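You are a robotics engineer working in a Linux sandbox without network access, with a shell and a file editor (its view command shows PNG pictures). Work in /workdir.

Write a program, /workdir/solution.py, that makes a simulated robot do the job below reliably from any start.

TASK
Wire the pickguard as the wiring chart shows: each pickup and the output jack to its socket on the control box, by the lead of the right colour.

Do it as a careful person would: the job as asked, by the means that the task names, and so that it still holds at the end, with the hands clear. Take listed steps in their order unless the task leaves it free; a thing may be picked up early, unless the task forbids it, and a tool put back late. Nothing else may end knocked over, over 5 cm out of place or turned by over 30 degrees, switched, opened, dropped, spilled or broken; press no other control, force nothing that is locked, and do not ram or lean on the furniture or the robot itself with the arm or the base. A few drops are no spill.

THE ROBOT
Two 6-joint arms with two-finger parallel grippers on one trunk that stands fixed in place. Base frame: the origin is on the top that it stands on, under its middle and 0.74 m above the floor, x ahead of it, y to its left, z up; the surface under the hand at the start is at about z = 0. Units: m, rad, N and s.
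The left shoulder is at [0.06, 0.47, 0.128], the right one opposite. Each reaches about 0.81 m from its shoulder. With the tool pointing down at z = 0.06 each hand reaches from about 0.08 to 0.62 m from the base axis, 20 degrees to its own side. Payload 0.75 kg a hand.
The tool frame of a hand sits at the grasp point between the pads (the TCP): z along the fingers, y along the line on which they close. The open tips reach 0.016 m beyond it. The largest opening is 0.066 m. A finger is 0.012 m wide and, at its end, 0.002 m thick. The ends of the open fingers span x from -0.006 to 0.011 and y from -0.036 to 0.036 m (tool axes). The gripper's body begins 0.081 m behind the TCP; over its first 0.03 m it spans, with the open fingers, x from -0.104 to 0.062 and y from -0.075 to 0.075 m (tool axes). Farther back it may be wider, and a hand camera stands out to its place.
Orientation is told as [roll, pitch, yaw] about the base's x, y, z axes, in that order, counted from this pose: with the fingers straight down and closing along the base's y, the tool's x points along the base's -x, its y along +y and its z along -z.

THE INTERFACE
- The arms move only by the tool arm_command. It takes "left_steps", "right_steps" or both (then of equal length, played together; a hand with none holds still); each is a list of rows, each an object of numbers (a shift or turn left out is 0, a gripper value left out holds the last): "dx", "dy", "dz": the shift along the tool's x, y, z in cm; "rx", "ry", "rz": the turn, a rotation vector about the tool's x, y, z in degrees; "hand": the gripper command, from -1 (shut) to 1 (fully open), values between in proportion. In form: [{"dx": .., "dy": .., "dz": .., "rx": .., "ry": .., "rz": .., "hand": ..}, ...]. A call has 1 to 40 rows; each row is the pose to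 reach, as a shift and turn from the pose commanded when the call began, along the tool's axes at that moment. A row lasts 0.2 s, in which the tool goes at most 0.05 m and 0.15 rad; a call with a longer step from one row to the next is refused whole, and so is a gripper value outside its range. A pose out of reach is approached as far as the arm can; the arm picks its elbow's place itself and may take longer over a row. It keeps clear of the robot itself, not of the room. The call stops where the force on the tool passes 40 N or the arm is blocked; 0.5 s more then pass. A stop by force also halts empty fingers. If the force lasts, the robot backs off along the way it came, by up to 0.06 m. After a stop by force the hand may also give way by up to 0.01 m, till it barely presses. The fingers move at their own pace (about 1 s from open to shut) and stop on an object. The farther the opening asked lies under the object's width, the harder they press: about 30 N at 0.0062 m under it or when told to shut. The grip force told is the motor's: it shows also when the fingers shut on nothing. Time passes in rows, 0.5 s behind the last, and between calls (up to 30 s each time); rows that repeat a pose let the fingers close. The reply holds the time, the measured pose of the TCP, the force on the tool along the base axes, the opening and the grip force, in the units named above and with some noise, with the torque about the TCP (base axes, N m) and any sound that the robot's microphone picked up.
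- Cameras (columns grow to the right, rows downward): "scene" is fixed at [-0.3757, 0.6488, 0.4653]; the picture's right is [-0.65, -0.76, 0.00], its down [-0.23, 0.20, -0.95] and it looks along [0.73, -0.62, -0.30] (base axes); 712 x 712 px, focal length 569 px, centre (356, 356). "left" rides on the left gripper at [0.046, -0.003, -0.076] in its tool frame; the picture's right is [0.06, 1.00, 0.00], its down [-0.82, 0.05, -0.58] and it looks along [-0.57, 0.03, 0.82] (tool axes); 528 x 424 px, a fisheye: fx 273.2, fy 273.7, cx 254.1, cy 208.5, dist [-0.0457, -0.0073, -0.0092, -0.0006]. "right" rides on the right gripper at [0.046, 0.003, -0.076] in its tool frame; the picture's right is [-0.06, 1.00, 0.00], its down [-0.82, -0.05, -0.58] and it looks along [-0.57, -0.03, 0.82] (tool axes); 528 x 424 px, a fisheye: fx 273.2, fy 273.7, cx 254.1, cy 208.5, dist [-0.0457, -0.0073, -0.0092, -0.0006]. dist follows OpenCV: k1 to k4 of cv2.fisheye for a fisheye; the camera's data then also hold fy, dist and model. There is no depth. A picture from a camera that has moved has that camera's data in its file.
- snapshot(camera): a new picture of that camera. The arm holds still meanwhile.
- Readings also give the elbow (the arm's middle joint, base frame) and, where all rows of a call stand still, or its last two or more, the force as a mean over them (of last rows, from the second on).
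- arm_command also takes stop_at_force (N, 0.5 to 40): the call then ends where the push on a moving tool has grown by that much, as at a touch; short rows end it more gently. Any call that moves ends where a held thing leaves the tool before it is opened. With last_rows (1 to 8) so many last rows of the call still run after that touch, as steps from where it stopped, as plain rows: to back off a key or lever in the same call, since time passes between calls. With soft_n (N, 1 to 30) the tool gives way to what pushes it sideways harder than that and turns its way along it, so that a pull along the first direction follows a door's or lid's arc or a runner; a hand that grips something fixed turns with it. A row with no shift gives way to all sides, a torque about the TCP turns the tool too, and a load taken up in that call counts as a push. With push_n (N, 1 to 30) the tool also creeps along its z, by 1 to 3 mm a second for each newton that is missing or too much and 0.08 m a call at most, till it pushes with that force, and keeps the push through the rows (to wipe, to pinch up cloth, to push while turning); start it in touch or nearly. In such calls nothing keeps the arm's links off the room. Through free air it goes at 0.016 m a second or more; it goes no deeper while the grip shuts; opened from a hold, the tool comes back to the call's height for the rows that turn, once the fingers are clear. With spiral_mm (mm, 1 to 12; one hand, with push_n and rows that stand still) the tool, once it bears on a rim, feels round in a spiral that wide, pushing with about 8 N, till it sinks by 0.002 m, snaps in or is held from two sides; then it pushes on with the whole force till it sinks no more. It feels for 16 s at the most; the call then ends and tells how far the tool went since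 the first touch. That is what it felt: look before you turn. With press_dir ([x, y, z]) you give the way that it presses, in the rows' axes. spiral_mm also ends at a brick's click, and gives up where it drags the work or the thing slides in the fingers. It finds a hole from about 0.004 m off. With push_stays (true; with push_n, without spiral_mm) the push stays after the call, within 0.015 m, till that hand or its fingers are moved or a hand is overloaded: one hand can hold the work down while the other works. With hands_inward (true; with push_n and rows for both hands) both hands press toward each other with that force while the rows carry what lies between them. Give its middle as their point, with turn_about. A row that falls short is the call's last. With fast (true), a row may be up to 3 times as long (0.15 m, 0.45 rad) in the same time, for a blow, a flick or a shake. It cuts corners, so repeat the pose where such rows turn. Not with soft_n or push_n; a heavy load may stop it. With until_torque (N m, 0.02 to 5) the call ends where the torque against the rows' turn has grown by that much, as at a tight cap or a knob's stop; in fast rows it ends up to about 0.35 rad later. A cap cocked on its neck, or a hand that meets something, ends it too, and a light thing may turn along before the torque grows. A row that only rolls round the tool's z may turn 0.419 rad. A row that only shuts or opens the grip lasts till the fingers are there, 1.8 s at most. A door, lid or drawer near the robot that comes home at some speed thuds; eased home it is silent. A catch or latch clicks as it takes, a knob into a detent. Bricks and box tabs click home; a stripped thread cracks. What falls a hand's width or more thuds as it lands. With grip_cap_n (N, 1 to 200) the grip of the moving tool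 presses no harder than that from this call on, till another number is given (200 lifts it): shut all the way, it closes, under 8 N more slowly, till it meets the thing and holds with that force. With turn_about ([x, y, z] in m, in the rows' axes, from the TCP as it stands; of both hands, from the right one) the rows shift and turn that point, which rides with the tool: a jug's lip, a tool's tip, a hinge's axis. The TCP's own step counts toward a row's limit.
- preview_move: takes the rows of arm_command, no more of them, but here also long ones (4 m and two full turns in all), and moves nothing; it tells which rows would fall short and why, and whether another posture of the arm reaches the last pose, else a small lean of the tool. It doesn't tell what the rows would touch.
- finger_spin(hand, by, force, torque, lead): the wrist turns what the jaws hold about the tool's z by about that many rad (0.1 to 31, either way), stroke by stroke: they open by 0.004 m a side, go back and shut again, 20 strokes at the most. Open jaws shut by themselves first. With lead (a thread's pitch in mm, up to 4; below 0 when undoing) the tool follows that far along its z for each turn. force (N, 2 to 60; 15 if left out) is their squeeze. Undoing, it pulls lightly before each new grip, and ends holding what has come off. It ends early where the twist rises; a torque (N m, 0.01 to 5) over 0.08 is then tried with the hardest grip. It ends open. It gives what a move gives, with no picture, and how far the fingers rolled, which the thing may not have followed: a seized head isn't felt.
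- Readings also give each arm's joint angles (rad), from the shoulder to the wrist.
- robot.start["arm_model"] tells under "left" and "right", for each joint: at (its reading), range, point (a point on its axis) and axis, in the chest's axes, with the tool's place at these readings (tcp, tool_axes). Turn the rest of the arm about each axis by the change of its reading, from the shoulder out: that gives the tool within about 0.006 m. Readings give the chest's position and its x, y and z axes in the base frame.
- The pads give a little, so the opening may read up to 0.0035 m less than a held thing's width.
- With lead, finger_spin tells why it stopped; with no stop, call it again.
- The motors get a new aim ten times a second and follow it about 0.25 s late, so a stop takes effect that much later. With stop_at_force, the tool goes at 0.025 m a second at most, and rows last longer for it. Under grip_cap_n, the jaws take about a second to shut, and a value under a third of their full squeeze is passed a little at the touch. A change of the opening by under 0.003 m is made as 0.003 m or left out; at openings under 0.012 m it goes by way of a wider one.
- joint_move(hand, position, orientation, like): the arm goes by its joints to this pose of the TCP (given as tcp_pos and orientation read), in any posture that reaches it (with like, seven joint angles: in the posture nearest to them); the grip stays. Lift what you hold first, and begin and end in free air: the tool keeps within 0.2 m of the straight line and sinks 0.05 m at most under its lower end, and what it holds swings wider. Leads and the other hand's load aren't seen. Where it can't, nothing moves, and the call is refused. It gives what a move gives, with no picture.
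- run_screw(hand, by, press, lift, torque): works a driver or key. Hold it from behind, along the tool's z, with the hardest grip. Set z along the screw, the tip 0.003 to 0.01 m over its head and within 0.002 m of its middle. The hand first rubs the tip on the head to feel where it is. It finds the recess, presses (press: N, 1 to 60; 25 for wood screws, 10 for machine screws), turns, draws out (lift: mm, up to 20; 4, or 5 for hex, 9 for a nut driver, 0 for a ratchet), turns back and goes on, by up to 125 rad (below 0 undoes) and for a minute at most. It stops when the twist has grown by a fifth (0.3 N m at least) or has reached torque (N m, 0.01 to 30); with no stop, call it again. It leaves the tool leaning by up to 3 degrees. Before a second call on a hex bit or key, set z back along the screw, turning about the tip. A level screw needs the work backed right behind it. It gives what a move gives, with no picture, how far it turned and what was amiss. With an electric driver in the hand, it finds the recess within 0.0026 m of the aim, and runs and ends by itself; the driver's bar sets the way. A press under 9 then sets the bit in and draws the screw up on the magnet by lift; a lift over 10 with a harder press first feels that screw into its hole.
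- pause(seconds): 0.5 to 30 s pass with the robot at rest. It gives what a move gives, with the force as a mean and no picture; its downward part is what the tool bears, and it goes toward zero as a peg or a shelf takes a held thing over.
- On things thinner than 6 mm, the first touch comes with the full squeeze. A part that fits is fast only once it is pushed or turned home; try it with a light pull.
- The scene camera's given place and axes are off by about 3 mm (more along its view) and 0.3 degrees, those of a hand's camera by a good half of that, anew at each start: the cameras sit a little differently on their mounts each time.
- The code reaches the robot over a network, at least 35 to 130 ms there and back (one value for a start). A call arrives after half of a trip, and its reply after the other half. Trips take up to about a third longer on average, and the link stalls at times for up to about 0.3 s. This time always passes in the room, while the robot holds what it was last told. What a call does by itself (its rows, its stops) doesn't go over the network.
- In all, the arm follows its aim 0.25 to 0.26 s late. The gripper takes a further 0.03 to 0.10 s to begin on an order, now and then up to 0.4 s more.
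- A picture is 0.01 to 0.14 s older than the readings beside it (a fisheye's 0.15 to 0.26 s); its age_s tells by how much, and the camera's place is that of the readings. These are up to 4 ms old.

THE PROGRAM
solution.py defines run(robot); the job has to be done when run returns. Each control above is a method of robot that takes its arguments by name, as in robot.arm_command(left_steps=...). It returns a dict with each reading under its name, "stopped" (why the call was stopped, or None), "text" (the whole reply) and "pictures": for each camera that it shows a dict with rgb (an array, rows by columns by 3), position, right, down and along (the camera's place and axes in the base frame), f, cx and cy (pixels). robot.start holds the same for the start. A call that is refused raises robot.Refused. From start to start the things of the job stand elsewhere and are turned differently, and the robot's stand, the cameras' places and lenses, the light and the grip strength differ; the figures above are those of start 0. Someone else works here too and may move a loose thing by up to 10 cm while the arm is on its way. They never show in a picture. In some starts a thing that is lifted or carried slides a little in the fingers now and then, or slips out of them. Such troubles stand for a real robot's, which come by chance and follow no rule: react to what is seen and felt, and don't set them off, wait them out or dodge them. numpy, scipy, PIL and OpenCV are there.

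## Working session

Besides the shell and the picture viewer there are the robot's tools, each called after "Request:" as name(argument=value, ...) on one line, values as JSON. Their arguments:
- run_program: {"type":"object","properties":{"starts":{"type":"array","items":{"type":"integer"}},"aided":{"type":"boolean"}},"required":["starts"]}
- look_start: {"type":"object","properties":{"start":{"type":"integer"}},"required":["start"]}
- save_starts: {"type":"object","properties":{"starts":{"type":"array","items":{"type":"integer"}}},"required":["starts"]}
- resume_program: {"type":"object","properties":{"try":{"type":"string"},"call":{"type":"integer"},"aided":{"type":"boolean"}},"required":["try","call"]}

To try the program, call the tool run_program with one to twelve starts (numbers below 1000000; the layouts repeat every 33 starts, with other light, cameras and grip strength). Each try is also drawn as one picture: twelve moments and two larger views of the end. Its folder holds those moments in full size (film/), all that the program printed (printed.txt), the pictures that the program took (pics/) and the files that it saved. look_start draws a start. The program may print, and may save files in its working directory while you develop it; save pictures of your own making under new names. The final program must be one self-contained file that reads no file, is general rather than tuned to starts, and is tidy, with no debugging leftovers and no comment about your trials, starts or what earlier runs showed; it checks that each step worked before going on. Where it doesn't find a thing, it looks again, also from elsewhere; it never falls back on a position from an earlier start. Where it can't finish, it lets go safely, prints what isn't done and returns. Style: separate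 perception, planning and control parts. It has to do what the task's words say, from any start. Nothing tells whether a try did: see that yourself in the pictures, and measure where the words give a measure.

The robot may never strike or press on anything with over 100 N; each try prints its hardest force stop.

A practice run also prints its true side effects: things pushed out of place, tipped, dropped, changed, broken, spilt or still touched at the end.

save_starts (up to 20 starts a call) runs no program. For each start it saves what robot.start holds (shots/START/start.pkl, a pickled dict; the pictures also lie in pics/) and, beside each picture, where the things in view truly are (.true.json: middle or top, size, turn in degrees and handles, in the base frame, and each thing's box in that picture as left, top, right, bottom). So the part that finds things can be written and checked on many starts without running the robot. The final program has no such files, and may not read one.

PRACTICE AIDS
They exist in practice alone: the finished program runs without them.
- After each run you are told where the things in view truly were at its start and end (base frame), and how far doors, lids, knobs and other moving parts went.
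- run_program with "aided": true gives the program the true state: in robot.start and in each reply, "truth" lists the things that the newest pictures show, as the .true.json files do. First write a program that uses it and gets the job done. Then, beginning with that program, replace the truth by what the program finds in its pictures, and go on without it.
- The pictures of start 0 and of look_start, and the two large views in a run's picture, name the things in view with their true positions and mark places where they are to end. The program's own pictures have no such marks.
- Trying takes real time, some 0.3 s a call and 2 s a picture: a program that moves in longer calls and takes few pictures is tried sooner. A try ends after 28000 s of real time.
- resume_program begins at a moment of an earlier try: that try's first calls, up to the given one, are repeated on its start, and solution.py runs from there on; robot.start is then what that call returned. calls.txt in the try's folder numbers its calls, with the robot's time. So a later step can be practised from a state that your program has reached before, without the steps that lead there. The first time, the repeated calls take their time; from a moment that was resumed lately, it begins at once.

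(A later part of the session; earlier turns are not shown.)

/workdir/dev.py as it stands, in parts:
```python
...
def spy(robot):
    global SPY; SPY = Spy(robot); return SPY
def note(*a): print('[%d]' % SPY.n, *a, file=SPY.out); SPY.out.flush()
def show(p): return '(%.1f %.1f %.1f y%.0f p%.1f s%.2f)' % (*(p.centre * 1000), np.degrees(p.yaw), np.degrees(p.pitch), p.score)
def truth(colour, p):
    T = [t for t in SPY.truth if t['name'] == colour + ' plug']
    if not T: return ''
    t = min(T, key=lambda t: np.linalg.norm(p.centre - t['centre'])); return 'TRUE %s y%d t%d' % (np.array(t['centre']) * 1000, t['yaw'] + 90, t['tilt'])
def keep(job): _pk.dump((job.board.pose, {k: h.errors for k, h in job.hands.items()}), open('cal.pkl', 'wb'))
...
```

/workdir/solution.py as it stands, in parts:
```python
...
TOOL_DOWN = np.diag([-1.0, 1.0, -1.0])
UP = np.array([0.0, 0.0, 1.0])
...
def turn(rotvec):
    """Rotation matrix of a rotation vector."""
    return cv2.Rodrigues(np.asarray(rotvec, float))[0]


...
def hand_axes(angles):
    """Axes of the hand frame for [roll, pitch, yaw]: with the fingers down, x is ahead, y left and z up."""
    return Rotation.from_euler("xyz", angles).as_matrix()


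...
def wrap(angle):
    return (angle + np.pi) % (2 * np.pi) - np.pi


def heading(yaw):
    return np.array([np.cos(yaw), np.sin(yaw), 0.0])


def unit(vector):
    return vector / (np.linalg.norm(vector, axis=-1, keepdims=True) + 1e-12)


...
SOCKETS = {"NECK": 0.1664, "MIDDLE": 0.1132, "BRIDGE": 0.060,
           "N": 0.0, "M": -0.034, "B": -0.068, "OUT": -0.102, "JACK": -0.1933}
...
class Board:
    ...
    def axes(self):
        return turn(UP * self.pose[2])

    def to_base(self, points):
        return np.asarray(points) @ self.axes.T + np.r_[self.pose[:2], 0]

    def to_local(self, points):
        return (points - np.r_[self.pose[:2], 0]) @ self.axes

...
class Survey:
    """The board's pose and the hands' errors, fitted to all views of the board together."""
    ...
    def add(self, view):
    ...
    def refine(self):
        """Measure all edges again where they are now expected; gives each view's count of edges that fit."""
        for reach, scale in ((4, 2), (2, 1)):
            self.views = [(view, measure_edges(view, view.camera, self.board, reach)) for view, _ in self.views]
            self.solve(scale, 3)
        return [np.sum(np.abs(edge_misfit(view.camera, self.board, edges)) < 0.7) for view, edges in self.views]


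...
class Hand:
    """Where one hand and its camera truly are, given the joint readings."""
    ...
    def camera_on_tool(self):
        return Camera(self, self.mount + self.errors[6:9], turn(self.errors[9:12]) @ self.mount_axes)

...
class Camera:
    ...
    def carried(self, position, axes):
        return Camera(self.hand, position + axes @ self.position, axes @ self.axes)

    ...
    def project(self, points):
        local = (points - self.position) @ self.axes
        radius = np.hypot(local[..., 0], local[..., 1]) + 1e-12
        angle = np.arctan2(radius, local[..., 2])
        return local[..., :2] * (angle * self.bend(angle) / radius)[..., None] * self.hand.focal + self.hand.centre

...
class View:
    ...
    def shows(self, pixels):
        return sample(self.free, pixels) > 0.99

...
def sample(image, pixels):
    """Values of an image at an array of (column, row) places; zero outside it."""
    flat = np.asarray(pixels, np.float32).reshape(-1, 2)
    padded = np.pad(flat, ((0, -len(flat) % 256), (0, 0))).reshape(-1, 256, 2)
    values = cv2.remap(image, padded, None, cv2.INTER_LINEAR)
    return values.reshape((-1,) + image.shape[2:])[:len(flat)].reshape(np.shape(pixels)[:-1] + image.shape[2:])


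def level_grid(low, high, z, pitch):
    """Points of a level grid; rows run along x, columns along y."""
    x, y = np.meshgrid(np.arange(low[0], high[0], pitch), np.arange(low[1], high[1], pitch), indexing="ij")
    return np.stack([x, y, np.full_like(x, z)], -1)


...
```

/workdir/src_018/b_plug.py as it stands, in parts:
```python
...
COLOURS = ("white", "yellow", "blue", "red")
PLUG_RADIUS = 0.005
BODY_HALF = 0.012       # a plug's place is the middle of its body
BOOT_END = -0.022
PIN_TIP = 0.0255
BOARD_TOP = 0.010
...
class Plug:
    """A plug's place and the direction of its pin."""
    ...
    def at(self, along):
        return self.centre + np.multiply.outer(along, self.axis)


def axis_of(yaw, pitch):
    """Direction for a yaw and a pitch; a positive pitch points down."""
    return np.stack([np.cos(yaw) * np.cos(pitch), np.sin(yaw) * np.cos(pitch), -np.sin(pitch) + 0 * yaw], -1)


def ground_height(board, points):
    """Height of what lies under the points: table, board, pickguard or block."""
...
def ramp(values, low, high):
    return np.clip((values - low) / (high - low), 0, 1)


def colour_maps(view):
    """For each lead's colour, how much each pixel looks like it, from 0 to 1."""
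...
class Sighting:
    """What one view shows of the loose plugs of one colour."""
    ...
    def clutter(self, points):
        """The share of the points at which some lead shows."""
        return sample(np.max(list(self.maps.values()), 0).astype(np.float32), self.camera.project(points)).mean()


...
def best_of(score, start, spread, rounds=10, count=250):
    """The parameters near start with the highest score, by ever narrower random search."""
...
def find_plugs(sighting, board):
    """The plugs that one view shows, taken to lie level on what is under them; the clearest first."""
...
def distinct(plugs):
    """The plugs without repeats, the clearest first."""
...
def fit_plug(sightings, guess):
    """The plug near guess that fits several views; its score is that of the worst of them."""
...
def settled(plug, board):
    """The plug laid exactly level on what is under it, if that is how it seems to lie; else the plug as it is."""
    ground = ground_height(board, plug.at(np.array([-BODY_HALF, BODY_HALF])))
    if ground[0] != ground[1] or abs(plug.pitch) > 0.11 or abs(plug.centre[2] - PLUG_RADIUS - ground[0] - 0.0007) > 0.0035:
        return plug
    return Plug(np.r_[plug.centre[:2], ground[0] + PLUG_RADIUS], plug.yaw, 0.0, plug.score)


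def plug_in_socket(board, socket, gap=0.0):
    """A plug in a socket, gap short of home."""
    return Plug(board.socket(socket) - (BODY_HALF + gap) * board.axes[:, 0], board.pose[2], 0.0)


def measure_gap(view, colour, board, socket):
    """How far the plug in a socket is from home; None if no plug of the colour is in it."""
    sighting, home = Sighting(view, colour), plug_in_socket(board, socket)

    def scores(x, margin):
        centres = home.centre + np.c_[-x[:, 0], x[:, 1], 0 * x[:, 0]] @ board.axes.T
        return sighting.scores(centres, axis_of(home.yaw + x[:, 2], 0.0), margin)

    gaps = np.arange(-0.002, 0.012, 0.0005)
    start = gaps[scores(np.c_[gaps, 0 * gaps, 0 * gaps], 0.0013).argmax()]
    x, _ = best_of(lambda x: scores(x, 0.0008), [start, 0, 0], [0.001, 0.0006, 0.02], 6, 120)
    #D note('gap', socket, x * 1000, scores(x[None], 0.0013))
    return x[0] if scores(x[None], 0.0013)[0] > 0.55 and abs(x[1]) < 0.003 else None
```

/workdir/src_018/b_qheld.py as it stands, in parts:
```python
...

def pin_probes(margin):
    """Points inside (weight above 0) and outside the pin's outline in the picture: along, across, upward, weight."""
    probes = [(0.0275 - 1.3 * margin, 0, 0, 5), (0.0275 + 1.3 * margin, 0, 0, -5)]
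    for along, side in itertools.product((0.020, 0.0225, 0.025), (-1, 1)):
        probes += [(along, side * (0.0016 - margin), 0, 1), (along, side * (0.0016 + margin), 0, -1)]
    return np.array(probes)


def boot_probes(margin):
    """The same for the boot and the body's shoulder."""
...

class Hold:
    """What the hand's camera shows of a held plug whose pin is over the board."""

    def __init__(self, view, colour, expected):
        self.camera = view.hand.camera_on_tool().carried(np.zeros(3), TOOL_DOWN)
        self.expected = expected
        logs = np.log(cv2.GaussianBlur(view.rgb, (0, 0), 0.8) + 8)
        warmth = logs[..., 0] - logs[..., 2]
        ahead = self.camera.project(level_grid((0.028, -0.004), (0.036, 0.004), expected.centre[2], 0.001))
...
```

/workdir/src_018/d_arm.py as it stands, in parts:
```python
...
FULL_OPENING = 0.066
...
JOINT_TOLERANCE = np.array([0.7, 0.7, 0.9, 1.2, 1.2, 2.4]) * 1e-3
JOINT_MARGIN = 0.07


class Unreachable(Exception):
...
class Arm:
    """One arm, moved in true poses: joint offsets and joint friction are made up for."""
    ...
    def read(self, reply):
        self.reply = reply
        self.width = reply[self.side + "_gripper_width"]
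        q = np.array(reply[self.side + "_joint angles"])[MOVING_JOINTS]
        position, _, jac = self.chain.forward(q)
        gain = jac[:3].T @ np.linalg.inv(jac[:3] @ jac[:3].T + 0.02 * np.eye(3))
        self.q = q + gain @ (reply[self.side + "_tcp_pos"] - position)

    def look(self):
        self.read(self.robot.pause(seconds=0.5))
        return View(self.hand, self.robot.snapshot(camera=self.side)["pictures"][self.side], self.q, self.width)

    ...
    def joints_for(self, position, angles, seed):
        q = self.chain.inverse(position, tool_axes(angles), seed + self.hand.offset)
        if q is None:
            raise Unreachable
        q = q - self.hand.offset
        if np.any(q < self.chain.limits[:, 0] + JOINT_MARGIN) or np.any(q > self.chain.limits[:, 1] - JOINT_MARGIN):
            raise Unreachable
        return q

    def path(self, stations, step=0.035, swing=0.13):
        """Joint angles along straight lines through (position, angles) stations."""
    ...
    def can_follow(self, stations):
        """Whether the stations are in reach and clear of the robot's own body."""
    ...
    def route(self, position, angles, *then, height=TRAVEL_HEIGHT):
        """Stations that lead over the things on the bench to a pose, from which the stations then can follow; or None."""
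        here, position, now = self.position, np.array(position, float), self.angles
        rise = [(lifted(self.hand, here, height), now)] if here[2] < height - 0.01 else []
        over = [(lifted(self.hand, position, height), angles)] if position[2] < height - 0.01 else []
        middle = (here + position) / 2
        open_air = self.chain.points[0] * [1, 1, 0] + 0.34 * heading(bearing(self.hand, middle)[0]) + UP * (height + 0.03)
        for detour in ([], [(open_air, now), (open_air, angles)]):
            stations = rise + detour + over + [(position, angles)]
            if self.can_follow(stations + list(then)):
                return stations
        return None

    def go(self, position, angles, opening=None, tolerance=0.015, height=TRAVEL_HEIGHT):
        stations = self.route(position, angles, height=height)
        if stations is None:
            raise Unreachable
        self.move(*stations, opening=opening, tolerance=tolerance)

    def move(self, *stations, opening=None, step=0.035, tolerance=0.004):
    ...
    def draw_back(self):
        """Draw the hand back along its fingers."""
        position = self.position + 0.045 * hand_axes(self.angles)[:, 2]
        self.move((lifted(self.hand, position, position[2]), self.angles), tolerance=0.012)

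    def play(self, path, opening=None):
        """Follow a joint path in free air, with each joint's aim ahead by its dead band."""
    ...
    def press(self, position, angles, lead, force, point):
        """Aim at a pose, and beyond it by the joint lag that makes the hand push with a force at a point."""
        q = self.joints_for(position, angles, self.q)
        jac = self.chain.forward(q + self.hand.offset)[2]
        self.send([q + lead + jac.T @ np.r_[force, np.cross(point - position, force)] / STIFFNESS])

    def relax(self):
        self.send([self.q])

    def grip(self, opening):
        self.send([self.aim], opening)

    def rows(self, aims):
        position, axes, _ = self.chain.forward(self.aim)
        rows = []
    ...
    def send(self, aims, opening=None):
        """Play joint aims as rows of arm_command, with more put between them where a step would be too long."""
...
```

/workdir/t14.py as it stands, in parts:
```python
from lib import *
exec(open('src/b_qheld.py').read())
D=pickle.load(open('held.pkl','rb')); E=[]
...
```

```bash
cd /workdir && python3 - <<'E'
import re
s=open('src/b_qheld.py').read()
i=s.index('class Hold:')
s=s[:i]+'''def find_held(view, colour, expected):
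    """The held plug in the hand frame, from a view with its pin over the board; the expected one where that is unclear."""
    camera = view.hand.camera_on_tool().carried(np.zeros(3), TOOL_DOWN)
    logs = np.log(cv2.GaussianBlur(view.rgb, (0, 0), 0.8) + 8)
    warmth = logs[..., 0] - logs[..., 2]
    ahead = sample(warmth, camera.project(level_grid((0.028, -0.004), (0.036, 0.004), expected.centre[2], 0.001)))
    metal, coloured = ramp(1 - warmth / max(np.percentile(ahead, 75), 0.2), 0, 0.7), colour_maps(view)[colour]
    frame, spread = hand_axes((0, expected.pitch, 0)).T, np.array([0.004, 0.001, 0.0025])

    def fits(shifts, margin):
        return np.array([sample(signal, camera.project(expected.centre + shifts[:, None] + probes[:, :3] @ frame))
                         @ probes[:, 3] * 2 / np.abs(probes[:, 3]).sum()
                         for signal, probes in ((metal, pin_probes(margin)), (coloured, boot_probes(margin)))])

    shift = np.zeros(3)
    for margin, width, count in ((0.0013, 1.2, 600), (0.0006, 0.3, 200)):
        shift, _ = best_of(lambda x: fits(x, margin).mean(0) - 0.012 * ((x / spread) ** 2).sum(1),
                           shift, width * spread, 6, count)
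    pin, boot = fits(shift[None], 0.001)[:, 0]
    if pin < 0.6 or boot < 0.5:
        return expected
    shift[2] -= np.clip(shift[2], -HEIGHT_NOISE, HEIGHT_NOISE)
    return Plug(expected.centre + shift, 0.0, expected.pitch, min(pin, boot))


def as_tilted(held, expected):
    """The held plug with its pin's tip kept, but the tip's odd height put down to a tilt: one view can't tell which."""
    pitch = held.pitch + np.clip((expected.centre[2] - held.centre[2]) / PIN_TIP, -0.2, 0.2)
    return Plug(held.at(PIN_TIP) - PIN_TIP * axis_of(0.0, pitch), 0.0, pitch, held.score)
'''
s=s.replace('''def pin_probes(margin):''','''HEIGHT_NOISE = 0.0006       # of a held plug's height, as one picture tells it


def pin_probes(margin):''')
open('src/b_qheld.py','w').write(s)

s=open('src/b_plug.py').read()
s=s.replace('''def plug_in_socket(board, socket, gap=0.0):
    """A plug in a socket, gap short of home."""
    return Plug(board.socket(socket) - (BODY_HALF + gap) * board.axes[:, 0], board.pose[2], 0.0)
''','''def find_cords(sighting, board):
    """Straight stretches of a lead's cord that lie on the bare table, each given as a plug lying there."""
    camera = sighting.camera
    thickness = cv2.distanceTransform((sighting.signal > 0).astype(np.uint8), cv2.DIST_L2, 5)
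    rows, columns = np.nonzero((thickness > 0) & (thickness == cv2.dilate(thickness, np.ones((3, 3)))))
    rays = camera.rays(np.c_[columns, rows])
    rays = rays[rays[:, 2] < -0.55]
    seeds = camera.position + rays * (CORD_RADIUS - camera.position[2]) / rays[:, 2:]
    yaws = np.radians(np.arange(0, 180, 7.5))
    along = axis_of(yaws, 0.0)[:, None] * np.linspace(-0.012, 0.012, 9)[:, None]
    across = np.cross(UP, axis_of(yaws, 0.0))[:, None] * 0.0055
    found = []
    for seed in seeds[ground_height(board, seeds) == 0]:
        on, left, right = (sample(sighting.signal, camera.project(seed + along + side * across)).mean(1)
                           for side in (0, 1, -1))
        scores = on - np.maximum(left, right)
        found.append(Plug(np.r_[seed[:2], PLUG_RADIUS], yaws[scores.argmax()], 0.0, scores.max()))
    return distinct([cord for cord in found if cord.score > 0.7])


def plug_in_socket(board, socket):
    return Plug(board.socket(socket) - BODY_HALF * board.axes[:, 0], board.pose[2], 0.0)
''')
s=s.replace("PLUG_RADIUS = 0.005\n","PLUG_RADIUS = 0.005\nCORD_RADIUS = 0.0016\n").replace("BOOT_END = -0.022\n","BOOT_MIDDLE = -0.017\n")
s=s.replace('''    ground = ground_height(board, plug.at(np.array([-BODY_HALF, BODY_HALF])))
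    if ground[0] != ground[1] or abs(plug.pitch) > 0.11 or abs(plug.centre[2] - PLUG_RADIUS - ground[0] - 0.0007) > 0.0035:
        return plug
    return Plug(np.r_[plug.centre[:2], ground[0] + PLUG_RADIUS], plug.yaw, 0.0, plug.score)
''','''    rear, front = ground_height(board, plug.at(np.array([-BODY_HALF, BODY_HALF])))
    tilted = abs(plug.pitch) > (0.12 if plug.score > 0.85 else 0.35)
    if rear != front or tilted or not -0.003 < plug.centre[2] - PLUG_RADIUS - rear < 0.0042:
        return plug
    return Plug(np.r_[plug.centre[:2], rear + PLUG_RADIUS], plug.yaw, 0.0, plug.score)
''')
s=s.replace("> 0.55 and abs(x[1]) < 0.003 else None","> 0.55 and abs(x[1]) < 0.003 and x[0] < 0.0085 else None")
open('src/b_plug.py','w').write(s)
E
cat > src/c_plan.py <<'E'


# ============================================================================
# Planning
# ============================================================================

# The wiring chart: each lead's colour and its two sockets, in the order in which they are plugged.
WIRING = {"blue": ("B", "BRIDGE"), "yellow": ("M", "MIDDLE"), "red": ("OUT", "JACK"), "white": ("N", "NECK")}
CORD_LENGTH = {"blue": 0.235, "yellow": 0.295, "red": 0.20, "white": 0.335}
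# The span of y before the board in which a cord can swing without leaving the bench or meeting other work.
OPEN_SPAN = (-0.19, 0.22)

GRIP_DEPTH = 0.0102     # from the TCP down to the axis of a plug that is taken with the finger tips on the table
EYE = np.array([-0.046, 0.0, 0.076])     # about where a hand has its camera, in the hand frame
ARM_LENGTH, HAND_LENGTH = 0.596, 0.2     # shoulder to wrist with the elbow still bent; wrist to TCP
REACH = 0.58                             # from the shoulder, with the fingers down on the table
WRIST_TURN = 2.8                         # of the hand, either way from the direction of the arm
TRAVEL_HEIGHT, CARRY_HEIGHT = 0.10, 0.08
PARKED = {"right": (0.28, -0.45, 0.22), "left": (0.28, 0.40, 0.22)}

# Hand poses from which the bench is searched for the board, and for leads.
BOARD_SEARCH = [(0.36, -0.19, 0.20), (0.30, -0.22, 0.24), (0.38, -0.28, 0.22), (0.33, -0.12, 0.22)]
LOOKOUTS = ([("right", place, 0.0) for place in
             [(0.25, -0.45), (0.39, -0.47), (0.20, -0.28), (0.31, -0.28), (0.18, -0.10), (0.30, -0.10), (0.24, 0.03)]]
            + [("left", place, 0.0) for place in [(0.19, 0.14), (0.30, 0.14), (0.41, 0.15), (0.50, 0.22)]]
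            + [("right", place, 1.5) for place in [(0.25, -0.38), (0.25, -0.20), (0.25, -0.03), (0.37, -0.35)]]
            + [("right", place, -1.2) for place in [(0.20, -0.32), (0.36, -0.20), (0.33, -0.05), (0.48, -0.46)]])
LOOKOUT_HEIGHT, LOOKOUT_PITCH = 0.16, 0.3

# Hand poses in the board frame, varied enough to tell the joints' offsets from the camera's.
SURVEY_POSES = {
    "right": [((-0.03, -0.17, 0.11), (0, 0.15, 0)), ((-0.06, -0.20, 0.09), (0, -0.3, 0.3)),
              ((-0.05, -0.05, 0.10), (0, -0.2, 0)), ((-0.14, 0.0, 0.11), (0, -0.1, 0.2)),
              ((-0.04, 0.11, 0.10), (0, 0.1, 0)), ((0.0, 0.08, 0.14), (0, 0, -1.2)),
              ((-0.02, 0.0, 0.16), (0.35, 0.3, 0)), ((0.02, -0.08, 0.14), (0, 0, 1.3)),
              ((-0.05, -0.10, 0.13), (0, 0.45, 0.6)), ((0.0, 0.0, 0.17), (0, 0.1, 2.6))],
    "left": [((-0.05, 0.22, 0.14), (0, -0.1, -0.8)), ((-0.06, 0.19, 0.11), (0, -0.25, 0)),
             ((-0.16, 0.20, 0.11), (0, -0.2, -0.4)), ((-0.08, 0.21, 0.11), (-0.35, 0.2, 0.2)),
             ((0.0, 0.25, 0.12), (0, -0.1, -1.57)), ((0.04, 0.25, 0.15), (0.2, 0, -2.3)),
             ((-0.14, 0.30, 0.13), (0, -0.45, -0.9))]}


def bearing(hand, position):
    """Direction and distance of a place from a hand's shoulder."""
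    x, y = position[:2] - hand.chain.points[0, :2]
    return np.arctan2(y, x), np.hypot(x, y)


def lifted(hand, position, angles, height):
    """The pose at a height above a position, drawn toward the shoulder where it would be out of reach."""
    place = np.r_[position[:2], height]
    wrist = place + HAND_LENGTH * hand_axes(angles)[:, 2] - hand.chain.points[1]
    excess = np.hypot(*wrist[:2]) - np.sqrt(ARM_LENGTH ** 2 - wrist[2] ** 2)
    return place - max(excess, 0) * unit(wrist * [1, 1, 0]), angles


def lookouts_near(place):
    """The lookouts as (side, position, angles), those that see a place best first."""
    def cost(lookout):
        _, position, yaw = lookout
        return np.linalg.norm(position - 0.04 * heading(yaw)[:2] - place[:2]) + 0.08 * (yaw != 0)

    return [(side, (*position, LOOKOUT_HEIGHT), (0, LOOKOUT_PITCH, yaw))
            for side, position, yaw in sorted(LOOKOUTS, key=cost)]


class Grasp:
    """A way to take a plug: by which arm, which way round, and with what lean of the hand."""

    def __init__(self, side, plug, backwards, lean, yaw):
        self.side, self.plug, self.backwards, self.lean, self.yaw = side, plug, backwards, lean, yaw
        self.along, self.opening = 0.0, 0.022
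        self.cost, self.blocked, self.places = 0.0, 0.0, []

    @property
    def ready_to_insert(self):
        return self.side == "right" and not self.backwards and self.lean == 0

    @property
    def angles(self):
        yaw = self.yaw + wrap(self.plug.yaw + np.pi * self.backwards - self.yaw)
        return np.array([0.0, np.clip(self.plug.pitch, -0.6, 0.6) * (-1) ** self.backwards + self.lean, yaw])

    @property
    def position(self):
        return self.holding_at(self.plug.at(self.along), self.angles)

    def holding_at(self, centre, angles):
        """Where the hand is when it has the plug at a place."""
        return centre + hand_axes(angles)[:, 2] * (GRIP_DEPTH + 0.006 * abs(self.lean))

    def repeats(self, other):
        return ((self.side, self.backwards, self.lean) == (other.side, other.backwards, other.lean)
                and np.linalg.norm(self.plug.centre - other.plug.centre) < 0.01)

    def swept_points(self):
        """Points on the ground that the finger tips pass as they shut."""
        local = [(x, side * y, -0.014) for x in np.arange(-0.011, 0.005, 0.0015)
                 for side in (-1, 1) for y in np.arange(0.0075, self.opening / 2 + 0.005, 0.0015)]
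        return self.position + np.array(local) @ hand_axes(self.angles).T

    def meets_board(self, board):
        """Whether the open fingers would come down on the board or on what stands on it."""
        section = [(0.0, 0.0), (0.004, 0.0), (0.007, 0.010), (0.013, 0.026), (0.024, 0.05)]
        local = [(x, side * (self.opening / 2 + out), up - 0.016)
                 for x in (-0.010, -0.004, 0.003) for side in (-1, 1) for out, up in section]
        points = self.position + np.array(local) @ hand_axes(self.angles).T
        ground = ground_height(board, points)
        return np.any((ground > 0) & (ground - points[:, 2] > 0.003))

    def fit_fingers(self, sighting, board):
        """Choose the place along the plug and the opening that keep the fingers clearest of cords and board."""
        choices = []
        for self.along, self.opening in itertools.product((0.0, 0.002, -0.002, 0.004), (0.022, 0.017)):
            blocked = sighting.clutter(self.swept_points()) + self.meets_board(board)
            choices.append((blocked + 2 * abs(self.along) - 2 * self.opening, blocked, self.along, self.opening))
        _, self.blocked, self.along, self.opening = min(choices)


def grasps_of(hands, plug, leans):
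    """The grasps on a plug that the arms' reach and the wrists allow."""
    for (side, hand), backwards, lean in itertools.product(hands.items(), (False, True), leans):
        direction, distance = bearing(hand, plug.centre)
        twist = wrap(plug.yaw + np.pi * backwards - direction)
        if distance < REACH and abs(twist) < WRIST_TURN:
            yield Grasp(side, plug, backwards, lean, direction + twist)


class LeadPlanner:
    """Plans how to move one lead without winding up its cord or sweeping things away with it."""

    def __init__(self, hands, board, colour, filled, others):
        self.hands, self.board, self.colour, self.others = hands, board, colour, others
        first, second = WIRING[colour]
        self.anchor = first if first in filled else second if second in filled else None
        self.socket = second if self.anchor == first else first

    def from_anchor(self, place):
        """The way from where the cord leaves its plugged end to a place, in the board frame."""
        return self.board.to_local(place)[:2] - (-0.04, SOCKETS[self.anchor])

    def strain(self, place, slack):
        """How much farther a place is from the lead's plugged end than a length of cord reaches with ease."""
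        return 0.0 if self.anchor is None else max(np.linalg.norm(self.from_anchor(place)) - 0.75 * slack, 0.0)

    def easy_turn(self, plug, partner):
        """The turn that points a plug at the sockets and unwinds its cord."""
        pin = wrap(plug.yaw - self.board.pose[2])
        if self.anchor is not None:
            x, y = self.from_anchor(plug.centre)
            chord = np.arctan2(y, x) % (2 * np.pi)
            return 2 * np.pi * (SOCKETS[self.socket] < SOCKETS[self.anchor]) - chord - wrap(pin - chord)
        if partner is not None:
            sense = -np.sign(np.cross(plug.axis, partner.centre - plug.centre)[2])
            return sense * (-sense * pin % (2 * np.pi))
        return -pin

    def open_places(self):
        """Places on the table before the board, each with a cost for its distance from the socket and other plugs."""
        for x, y in itertools.product((-0.21, -0.18, -0.15, -0.12), np.linspace(*OPEN_SPAN, 15)):
            place = self.board.to_base([x, y, PLUG_RADIUS + 0.002])
            if 0.21 < bearing(self.hands["right"], place)[1] < 0.52:
                yield place, (2 * abs(y - SOCKETS[self.socket]) + 4 * abs(x + 0.175)
                              + sum(np.linalg.norm(place - other.centre) < 0.045 for other in self.others))

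    def resting_places(self, grasp, easy):
        """Hand poses that lay a held plug ready for the right hand, as (cost, position, angles), the best first."""
        hand, pin, poses = self.hands[grasp.side], grasp.plug.yaw - self.board.pose[2], []
        for place, cost in self.open_places():
            direction, distance = bearing(hand, place)
            cost += np.linalg.norm(place - grasp.plug.centre) + 50 * self.strain(place, CORD_LENGTH[self.colour])
            cost += 50 * max(distance - 0.55, 0)
            for rest in np.radians([-60, -30, 0, 30, 60, 90, 120]):
                # The cord may turn the plug back a good way, and the right hand must still be able to take it.
                awkward = max(abs(rest - bearing(self.hands["right"], place)[0]) - 1.5, 0)
                twist = wrap(grasp.yaw + rest - pin - direction)
                if abs(twist) < WRIST_TURN - 0.1:
                    angles = np.array([0.0, grasp.lean, direction + twist])
                    turning = turn_cost(angles[2] - grasp.yaw - rest, easy) + 0.1 * abs(rest) + 0.5 * awkward
                    poses.append((cost + turning, grasp.holding_at(place, angles), angles))
        return sorted(poses, key=lambda pose: pose[0])

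    def plug_grasps(self, plugs, tried):
        """All ways to take one of the plugs: the most direct first, those tried before late."""
        options, middle = [], self.board.to_base([-0.2, np.mean(OPEN_SPAN), 0])
        for plug in plugs:
            partner = next((other for other in plugs if other is not plug and plug.axis @ other.axis > 0.5
                            and np.linalg.norm(other.centre - plug.centre) < 0.08), None)
            easy = self.easy_turn(plug, partner)
            # A plug's cord swings toward its partner as it turns; that side should be the open bench.
            swing = 0.0 if partner is None else unit(partner.centre - plug.centre) @ unit(middle - plug.centre)
            for grasp in grasps_of(self.hands, plug, (0, 0.4, -0.4)):
                grasp.places = self.resting_places(grasp, easy)
                distance = bearing(self.hands[grasp.side], plug.centre)[1]
                grasp.cost = (turn_cost(self.board.pose[2] - grasp.yaw, easy) if grasp.ready_to_insert
                              else 2 + grasp.places[0][0])
                grasp.cost += (2 * abs(grasp.lean) + 4 * (plug.score < 0.7) - plug.score - 0.7 * swing
                               + 5 * max(0.22 - distance, distance - 0.5, 0)
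                               + 1.5 * sum(grasp.repeats(other) for other in tried))
                options.append(grasp)
        return sorted(options, key=lambda grasp: grasp.cost)

    def cord_grasps(self, cords, stuck, tried):
        """Ways to take the cord near a stuck plug and pull it into the open, the best first."""
        options = []
        for cord in cords:
            tail = np.linalg.norm(cord.centre - stuck)
            for grasp in grasps_of(self.hands, cord, (0,)):
                hand, slack = self.hands[grasp.side], CORD_LENGTH[self.colour] - tail
                grasp.places = sorted(
                    ((10 * abs(np.linalg.norm(place - cord.centre) - 0.07) + 6 * self.board.to_local(place)[0]
                      + 50 * max(self.strain(place, slack) - self.strain(cord.centre, slack), 0)
                      + 50 * max(bearing(hand, place)[1] - 0.55, 0), place + 0.02 * UP, grasp.angles)
                     for place, _ in self.open_places()), key=lambda pose: pose[0])
                grasp.cost = (10 * tail + grasp.places[0][0] + 0.3 * (grasp.side == "left")
                              + 0.2 * abs(grasp.yaw - bearing(hand, cord.centre)[0])
                              + sum(grasp.repeats(other) for other in tried))
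                if tail > 0.03 and not grasp.meets_board(self.board):
                    options.append(grasp)
        return sorted(options, key=lambda grasp: grasp.cost)


def turn_cost(angle, easy):
    """The cost of turning a plug by an angle: high if that is the other way round than the easy turn."""
    return abs(angle) * (0.1 if abs(angle - easy) < np.pi else 2.0)


def turning_pose(hand, board, position, angles):
    """Where a held plug goes, turned as little as can be, before it may be turned; None if it may be turned at once."""
    x, y, _ = board.to_local(position)
    if OPEN_SPAN[0] < y < OPEN_SPAN[1]:
        return None
    place = board.to_base([min(x, -0.13), np.clip(y, *OPEN_SPAN), CARRY_HEIGHT])
    direction = bearing(hand, place)[0]
    return place, np.array([0.0, angles[1], direction + np.clip(angles[2] - direction, -2.7, 2.7)])


class Line:
    """The line along which a held plug goes into a socket."""

    def __init__(self, board, socket, held):
        self.hole, self.axes, self.axis = board.socket(socket), board.axes, board.axes[:, 0]
        self.tip = held.at(PIN_TIP)
        self.angles = np.array([0.0, -held.pitch, board.pose[2]])

    def pose(self, depth, offset=(0, 0)):
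        """The hand's pose with the pin's tip that deep, and that far left of and above the line."""
        return self.hole + self.axes @ np.r_[depth, offset] - hand_axes(self.angles) @ self.tip, self.angles

    def tip_of(self, arm):
        """How deep the pin's tip is, and how far left of and above the line."""
        return (arm.position + hand_axes(arm.angles) @ self.tip - self.hole) @ self.axes
E
python3 - <<'E'
s=open('/workdir/src/d_arm.py').read()
def rep(a,b):
    global s
    assert s.count(a)==1,a
    s=s.replace(a,b)
rep('''        if np.any(q < self.chain.limits[:, 0] + JOINT_MARGIN) or np.any(q > self.chain.limits[:, 1] - JOINT_MARGIN):
''','''        low, high = self.chain.limits.T
        if np.any((q < np.minimum(low + JOINT_MARGIN, self.q - 0.02)) | (q > np.maximum(high - JOINT_MARGIN, self.q + 0.02))):
''')
rep('''        rise = [(lifted(self.hand, here, height), now)] if here[2] < height - 0.01 else []
        over = [(lifted(self.hand, position, height), angles)] if position[2] < height - 0.01 else []
''','''        rise = [lifted(self.hand, here, now, height)] if here[2] < height - 0.01 else []
        over = [lifted(self.hand, position, angles, height)] if position[2] < height - 0.01 else []
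''')
rep('''        self.move((lifted(self.hand, position, position[2]), self.angles), tolerance=0.012)
''','''        self.move(lifted(self.hand, position, self.angles, position[2]), tolerance=0.012)

    def park(self):
        """Go out of the way with open fingers; by the joints where no straight way is free."""
        position, angles = np.array(PARKED[self.side]), np.zeros(3)
        try:
            self.go(position, angles, opening=FULL_OPENING)
        except Unreachable:
            self.draw_back()
            self.play([self.joints_for(position, angles, self.chain.rest)], FULL_OPENING)

    def touch_down(self, position, angles, deepest):
        """Lower the hand along its fingers toward a pose, and at most so far beyond it, till the tips meet something."""
        up = hand_axes(angles)[:, 2]
        self.move((position + 0.022 * up, angles), tolerance=0.003)
        step = 0.0015 if bearing(self.hand, position)[1] > 0.36 else 0.001
        for height in (0.016, 0.012, 0.009, 0.006, *np.arange(0.004, -deepest - 1e-4, -step)):
            self.play([self.joints_for(position + height * up, angles, self.q)])
            lag = (self.position - position) @ up - height
            #D note('  down', round(height * 1000, 1), (self.position - position) @ hand_axes(angles) * 1000, self.reply[self.side + '_force'])
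            if self.reply["stopped"] or self.reply[self.side + "_force"] @ up > TOUCH_FORCE or lag > 0.003:
                self.relax()
                return
''')
rep('''    def grip(self, opening):
        self.send([self.aim], opening)
''','''    def grip(self, opening):
        self.send([self.aim], opening)
        if self.reply["stopped"]:
            self.send([self.aim], opening)
''')
rep("JOINT_MARGIN = 0.07\n","JOINT_MARGIN = 0.07\nTOUCH_FORCE = 8.5       # more than the joints' friction shows as the hand sinks\n")
open('/workdir/src/d_arm.py','w').write(s)
E
cat > src/e_task.py <<'E'


# ============================================================================
# Control: the job
# ============================================================================

# What the gripper reads on a plug's body, on a body with a cord beside it, and on a cord.
ON_BODY, ON_BODY_AND_CORD, ON_CORD = (0.0075, 0.0105), (0.0075, 0.0135), (0.001, 0.005)
PIN_LENGTH = PIN_TIP - BODY_HALF
HOME_GAP = 0.002
RELEASE_OPENING = 0.02
ATTEMPTS, ROUNDS = 10, 3
# Tries at a socket: whether the plug is taken to be tilted in the fingers, and the aim left of and above the hole.
AIMS = [(True, (0, 0)), (False, (0, 0)), (True, (0, -0.0017)), (True, (0, 0.0017)), (False, (0.0015, 0)),
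        (False, (-0.0015, 0))]


def within(value, span):
    return span[0] < value < span[1]


class Job:
    def __init__(self, robot):
        self.robot = robot
        self.hands = {side: Hand(robot.start, side) for side in ("right", "left")}
        self.arms = {side: Arm(robot, hand) for side, hand in self.hands.items()}
        self.survey = Survey(list(self.hands.values()), (*BOARD_SEARCH[0][:2], 0.0))
        self.board = self.survey.board
        self.filled = set()     # sockets that have a plug in them
        self.seen = {colour: [] for colour in COLOURS}
        self.tried = []         # grasps
        self.misses = 0         # grasps in a row that got no plug
        self.parked = set()

    # ---- arms

    def use(self, side):
        """An arm, with the other one out of its way."""
        for other in self.arms:
            if other != side:
                self.park(other)
        self.parked.discard(side)
        return self.arms[side]

    def park(self, side):
        if side not in self.parked:
            self.arms[side].park()
            self.parked.add(side)

    def view_from(self, side, position, angles):
        """A view from a hand pose; None if the arm can't get there."""
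        arm = self.use(side)
        try:
            arm.go(position, np.array(angles, float), opening=FULL_OPENING)
        except Unreachable:
            return None
        return arm.look()

    # ---- finding things

    def locate_board(self):
        """Find the board and learn the hands' errors from it; gives whether that worked."""
        for position in BOARD_SEARCH:
            view = self.view_from("right", position, (0, 0, 0))
            if view is not None and self.survey.add(view):
                break
        else:
            return False
        for side, poses in SURVEY_POSES.items():
            for position, angles in poses:
                view = self.view_from(side, self.board.to_base(position), np.add(angles, UP * self.board.pose[2]))
                if view is not None:
                    self.survey.add(view)
            counts = self.survey.refine()
            #D note('survey', side, np.array(counts), self.board.pose * 1000, self.hands[side].errors * 1000)
        #D keep(self)
        views = [view for view, _ in self.survey.views]
        for colour in COLOURS:
            self.seen[colour] = distinct([plug for view in views for plug in self.find(find_plugs, view, colour)
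                                          if plug.score > 0.75])
        return sum(count > 60 and view.hand.side == "right" for count, view in zip(counts, views)) >= 5

    def sighting(self, view, colour):
        return Sighting(view, colour, self.board, [plug_in_socket(self.board, socket) for socket in self.filled])

    def find(self, finder, view, colour):
        """The plugs or cords of a colour that a view shows on this part of the bench."""
        return [thing for thing in finder(self.sighting(view, colour), self.board)
                if within(thing.centre[0], (0.05, 0.65)) and within(self.board.to_local(thing.centre)[1], (-0.43, 0.5))]

    def last_seen(self, colour):
        return self.seen[colour][0].centre if self.seen[colour] else self.board.socket(WIRING[colour][0]) - [0.15, 0, 0]

    def search(self, colour):
        """The loose plugs of a lead, looked for first where they were seen last."""
        wanted, plugs = sum(socket not in self.filled for socket in WIRING[colour]), []
        for lookout in lookouts_near(self.last_seen(colour)):
            view = self.view_from(*lookout)
            if view is not None:
                plugs = distinct(plugs + self.find(find_plugs, view, colour))
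            clear = [plug for plug in plugs if plug.score > 0.75]
            if len(clear) >= wanted and self.misses % 4 != 3:
                break
        self.seen[colour] = (clear if len(clear) >= wanted else plugs)[:wanted + 2]
        #D note('search', colour, [show(p) for p in plugs[:3]])
        return self.seen[colour]

    def view_over(self, grasp, sideways):
        """A close view of a grasp's place, from above or from one side; None if the arm can't get there."""
        angles = (0, grasp.lean, grasp.angles[2])
        for part in (1.0, 0.5):
            position = grasp.plug.centre + hand_axes(angles) @ [0.02 * part, sideways * part, 0.085]
            view = self.view_from(grasp.side, position, angles)
            if view is not None:
                return view
        return None

    def inspect(self, grasp, colour):
        """Look at a grasp's plug closely from the sides and from above; gives it and the last sighting, or None."""
        views = [self.view_over(grasp, sideways) for sideways in (0.045, -0.045, 0.0)]
        sightings = [self.sighting(view, colour) for view in views if view is not None]
        if not sightings:
            return None
        starts = [plug for plug in find_plugs(sightings[-1], self.board)
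                  if np.linalg.norm(plug.centre - grasp.plug.centre) < 0.025]
        plug = max((fit_plug(sightings, start) for start in starts[:1] + [grasp.plug]), key=lambda plug: plug.score)
        #D note('inspect', len(sightings), show(plug), truth(colour, plug))
        if plug.score < 0.6 or abs(wrap(plug.yaw - grasp.plug.yaw)) > 0.6:
            return None
        return settled(plug, self.board), sightings[-1]

    def gap_at(self, socket, colour):
        """Look down on a socket: how far its plug is from home, or None if it has none."""
        for eye, yaw in (((-0.008, 0.0), 0.0), ((-0.012, 0.0), -1.3), ((-0.02, -0.02), 0.0)):
            angles = (0, 0.1, self.board.pose[2] + yaw)
            position = self.board.to_base([eye[0], SOCKETS[socket] + eye[1], 0.18]) - hand_axes(angles) @ EYE
            view = self.view_from("right", position, angles)
            gap = None if view is None else measure_gap(view, colour, self.board, socket)
            if gap is not None:
                self.filled.add(socket)
                return gap
        self.filled.discard(socket)
        return None

    # ---- taking and laying down

    def planner(self, colour):
        others = [plug for plugs in self.seen.values() for plug in plugs]
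        return LeadPlanner(self.hands, self.board, colour, self.filled, others)

    def approach(self, grasp):
        """The way to a grasp; None if there is none."""
        arm, position, angles = self.use(grasp.side), grasp.position, grasp.angles
        above = position + 0.05 * hand_axes(angles)[:, 2]
        margin = 0.008 * heading(bearing(arm.hand, above)[0]) + 0.003 * UP
        return arm.route(*lifted(arm.hand, above, angles, above[2]), (position, angles), (position - margin, angles))

    def choose_grasp(self, colour):
        """The best grasp on a loose plug of a lead, after a close look; None if there is none."""
        plugs, inspected, best = self.search(colour), {}, None
        for grasp in self.planner(colour).plug_grasps(plugs, self.tried):
            if best is not None and grasp.cost > best.cost:
                break
            key = id(grasp.plug), grasp.side
            if inspected.get(key, True) is None or self.approach(grasp) is None:
                continue
            if key not in inspected:
                inspected[key] = self.inspect(grasp, colour)
            if inspected[key] is not None:
                grasp.plug, sighting = inspected[key]
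                grasp.fit_fingers(sighting, self.board)
                #D note('grasp', grasp.side, grasp.backwards, grasp.lean, grasp.angles, grasp.along, grasp.opening, 'cost %.2f blocked %.2f' % (grasp.cost, grasp.blocked))
                grasp.cost += 15 * max(grasp.blocked - 0.03, 0)
                if grasp.blocked < 1 and (best is None or grasp.cost < best.cost):
                    best = grasp
        return best

    def pick(self, grasp, widths):
        """Carry out a grasp and lift what the fingers got; gives the plug in the hand frame, or None."""
        self.tried.append(grasp)
        arm, angles, position, stations = self.arms[grasp.side], grasp.angles, grasp.position, self.approach(grasp)
        if stations is None:
            return None
        up, level = hand_axes(angles)[:, 2], grasp.plug.pitch == 0
        arm.move(*stations, opening=grasp.opening)
        arm.touch_down(position, angles, 0.005 if level else 0.0)
        x, y, z = (grasp.plug.centre - arm.position) @ hand_axes(arm.angles)
        if level and z > -GRIP_DEPTH - 0.0025:
            z = -GRIP_DEPTH
        held = Plug((x, 0, z), 0.0, grasp.plug.pitch - arm.angles[1])
        #D note('down', (grasp.plug.centre - arm.position) @ hand_axes(arm.angles) * 1000, arm.reply[arm.side + '_force'])
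        if (arm.position - position) @ up < 0.005:
            arm.grip(0.0)
        #D note('shut', arm.width, show(held))
        start = arm.position
        if within(arm.width, widths):
            arm.play([arm.joints_for(start + 0.012 * up, angles, arm.q)])
        if (arm.position - start) @ up < 0.004:
            arm.relax()
            arm.grip(grasp.opening)
        arm.draw_back()
        return held if within(arm.width, widths) else None

    def carry_into_open(self, arm):
        pose = turning_pose(arm.hand, self.board, arm.position, arm.angles)
        if pose is not None:
            with contextlib.suppress(Unreachable):
                arm.go(*pose, height=CARRY_HEIGHT)

    def lay_down(self, grasp):
        """Lay what a grasp holds at the best of its places that the arm can get to; gives that place."""
        arm = self.arms[grasp.side]
        for _, position, angles in grasp.places[:60]:
            stations = arm.route(position, angles, height=CARRY_HEIGHT)
            if stations is not None:
                arm.move(*stations, tolerance=0.003)
                break
        #D note('laid', arm.position * 1000, arm.angles, arm.width)
        place = arm.position
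        self.let_go(arm)
        return place

    @staticmethod
    def let_go(arm):
        arm.grip(RELEASE_OPENING)
        arm.draw_back()

    def tug(self, colour):
        """Pull a lead into the open by its cord, to free a plug that can't be taken where it lies."""
        stuck = self.last_seen(colour)
        views = [self.view_from(*lookout) for lookout in lookouts_near(stuck)[:3]]
        cords = distinct([cord for view in views if view is not None for cord in self.find(find_cords, view, colour)])
        options = (grasp for grasp in self.planner(colour).cord_grasps(cords, stuck, self.tried) if self.approach(grasp))
        #D note('tug', colour, stuck * 1000, len(cords))
        for grasp in itertools.islice(options, 6):
            view = self.view_over(grasp, 0.0)
            near = [] if view is None else [cord for cord in self.find(find_cords, view, colour)
                                            if np.linalg.norm(cord.centre - grasp.plug.centre) < 0.02]
            if not near:
                continue
            cord = min(near, key=lambda cord: np.linalg.norm(cord.centre - grasp.plug.centre))
            grasp.plug = Plug(cord.centre, grasp.plug.yaw + wrap(2 * (cord.yaw - grasp.plug.yaw)) / 2, 0.0)
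            grasp.fit_fingers(self.sighting(view, colour), self.board)
            #D note('cord', grasp.side, show(grasp.plug), grasp.blocked)
            if grasp.blocked < 0.06 and self.pick(grasp, ON_CORD) is not None:
                self.lay_down(grasp)
                return

    # ---- plugging in

    def plug_in(self, expected, colour, socket):
        """Bring the held plug's pin into the socket and push it home; gives whether the pin went in."""
        arm, before = self.arms["right"], Line(self.board, socket, expected)
        arm.go(*before.pose(-0.035, (0, 0.012)), height=CARRY_HEIGHT)
        for tilted, offset in AIMS:
            arm.move(before.pose(-0.035), tolerance=0.003)
            held = find_held(arm.look(), colour, expected)
            #D note('held', colour, socket, arm.width, show(expected), show(held), 'hand', arm.position * 1000, truth(colour, Plug(arm.position, 0, 0)))
            if not within(arm.width, ON_BODY):
                return False
            line = Line(self.board, socket, as_tilted(held, expected) if tilted else held)
            if arm.can_follow([line.pose(-0.022), line.pose(PIN_LENGTH)]) and self.insert(arm, line, offset):
                self.let_go(arm)
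                return True
        return False

    def insert(self, arm, line, offset):
        """One try along a line; backs off where the pin misses the hole. Gives whether it went in."""
        for depth in (-0.022, -0.014, -0.008):
            arm.play(arm.path([line.pose(depth, offset)], 0.004))
        for depth in (-0.005, -0.004, -0.003, -0.002):
            arm.play([arm.joints_for(*line.pose(depth, offset), arm.q)])
            if depth > -0.004 and np.abs(line.tip_of(arm)[1:] - offset).max() < 0.0007:
                break
        #D note('glide', line.tip_of(arm) * 1000, 'aim', offset, 'pitch %.2f' % line.angles[1])
        lead = arm.aim - arm.q
        entered = self.push(arm, line, offset, lead, (0.0, 8.0), 0.005)
        if entered:
            self.push(arm, line, line.tip_of(arm)[1:], lead, (6.0, 18.0), PIN_LENGTH + 0.003, rocking=6)
        #D note('pushed', entered, line.tip_of(arm) * 1000, arm.reply.get('heard', 'NO CLICK'), LAST_FORCE)
        arm.relax()
        if not entered:
            arm.move((arm.position - 0.012 * line.axis, arm.angles), step=0.004, tolerance=0.01)
        return entered

    @staticmethod
    def push(arm, line, offset, lead, forces, deepest, rocking=0):
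        """Push along a line, harder each time it sticks, till the plug clicks or is that deep; gives whether it did.

        A hard push bends the arm aside, and then the pin binds: it is steered back, so many times at the full force.
        """
        force, steering = forces[0], np.zeros(2)
        for _ in range(40):
            before = line.tip_of(arm)[0]
            arm.press(*line.pose(before + 0.002, offset), lead, line.axes @ np.r_[force, steering], line.hole)
            tip = line.tip_of(arm)
            #D global LAST_FORCE; LAST_FORCE = force; note('  push', force, steering, tip * 1000, arm.reply['right_force'], arm.width, arm.reply.get('heard', ''))
            if tip[0] > deepest or "snap" in str(arm.reply.get("heard", "")):
                return True
            if arm.reply["stopped"] or arm.width < 0.002:
                return False
            if tip[0] - before < 0.0007:
                rocking -= force >= forces[1]
                if rocking < 0:
                    return False
                if force >= 14:
                    steering = np.clip(steering - 2500 * (tip[1:] - offset), -6, 6)
                force = min(force + 2, forces[1])
        return False

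    def push_home(self, socket, gap, by_boot):
        """Take a plug that hangs in its socket anew, by its body or behind its shoulder, and push it home."""
        arm = self.use("right")
        line = Line(self.board, socket, Plug((0.0175 if by_boot else 0.0, 0, -GRIP_DEPTH), 0.0, 0.0))
        depth = PIN_LENGTH - gap
        arm.go(*line.pose(depth - 0.006, (0, 0.03)), opening=RELEASE_OPENING, height=CARRY_HEIGHT)
        arm.move(line.pose(depth - 0.006), tolerance=0.002)
        for back in (0.003, 0.0):
            arm.play([arm.joints_for(*line.pose(depth - back), arm.q)])
        lead = arm.aim - arm.q
        arm.grip(0.0)
        #D note('regrip', by_boot, arm.width, line.tip_of(arm) * 1000)
        self.push(arm, line, line.tip_of(arm)[1:], lead, (4.0, 20.0), PIN_LENGTH + 0.004, rocking=10)
        #D note('pushed', line.tip_of(arm) * 1000, arm.reply.get('heard', 'NO CLICK'), LAST_FORCE)
        arm.relax()
        self.let_go(arm)

    # ---- the whole

    def fetch(self, socket, colour):
        """Take a loose plug, and either plug it in or lay it ready for that."""
        grasp = self.choose_grasp(colour)
        held = None if grasp is None else self.pick(grasp, ON_BODY_AND_CORD)
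        if held is None:
            self.misses += 1
            if grasp is None or self.misses % 3 == 0:
                self.tug(colour)
            return
        self.misses, arm = 0, self.arms[grasp.side]
        self.seen[colour] = [plug for plug in self.seen[colour]
                             if np.linalg.norm(plug.centre - grasp.plug.centre) > 0.02]
        self.carry_into_open(arm)
        if grasp.ready_to_insert and within(arm.width, ON_BODY):
            self.filled.add(socket)
            with contextlib.suppress(Unreachable):
                if self.plug_in(held, colour, socket):
                    return
        place = self.lay_down(grasp) if within(arm.width, ON_BODY_AND_CORD) else arm.position
        self.seen[colour].insert(0, Plug(place, 0.0, 0.0))

    def advance(self, socket, colour, attempt):
        """Do what a socket needs next; gives whether its plug was seen to be home."""
        gap = self.gap_at(socket, colour) if socket in self.filled else None
        if gap is None:
            self.fetch(socket, colour)
        elif gap >= HOME_GAP:
            self.push_home(socket, gap, by_boot=attempt % 2 == 1)
        return gap is not None and gap < HOME_GAP

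    def is_home(self, socket, colour):
        gap = self.gap_at(socket, colour)
        return gap is not None and gap < HOME_GAP

    def safely(self, step, *arguments):
        """Do a step; if an arm can't follow, leave whatever the hands hold and lift them clear."""
        try:
            return step(*arguments)
        except (Unreachable, self.robot.Refused):
            #D import traceback; note(traceback.format_exc())
            for side in self.arms.keys() - self.parked:
                with contextlib.suppress(Unreachable, self.robot.Refused):
                    self.let_go(self.arms[side])
                with contextlib.suppress(Unreachable, self.robot.Refused):
                    self.park(side)
            return None

    def do(self):
        """Do the job; gives what is left undone."""
        if not self.safely(self.locate_board):
            return ["the pickguard was not found"]
        undone = ends = [(socket, colour) for colour, sockets in WIRING.items() for socket in sockets]
        for _ in range(ROUNDS):
            for socket, colour in undone:
                for attempt in range(ATTEMPTS):
                    if self.safely(self.advance, socket, colour, attempt):
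                        break
            undone = [end for end in ends if not self.safely(self.is_home, *end)]
            if not undone:
                break
            #D break
        return [f"the {colour} plug is not home in {socket}" for socket, colour in undone]


def run(robot):
    #D robot = spy(robot)
    job = Job(robot)
    undone = job.do()
    for side in job.arms:
        job.safely(job.park, side)
    print("Not done: " + "; ".join(undone) if undone else "All four leads are plugged in as the chart shows.")
E
sed -i '/^FORCE_BOOT/d' dev.py; sed -i 's/for f in (.a_geom.,.b_view.,.b_board.,.b_plug.):/for f in ("a_geom","b_view","b_board","b_plug","b_qheld","c_plan"):/' lib.py; python3 build.py dev && python3 -m pyflakes solution.py 2>&1 | head; grep -n 'BOOT_MIDDLE\|BOOT_END' src/*
```

```text
python3.13: No module named pyflakes
src/b_plug.py:11:BOOT_MIDDLE = -0.017
```

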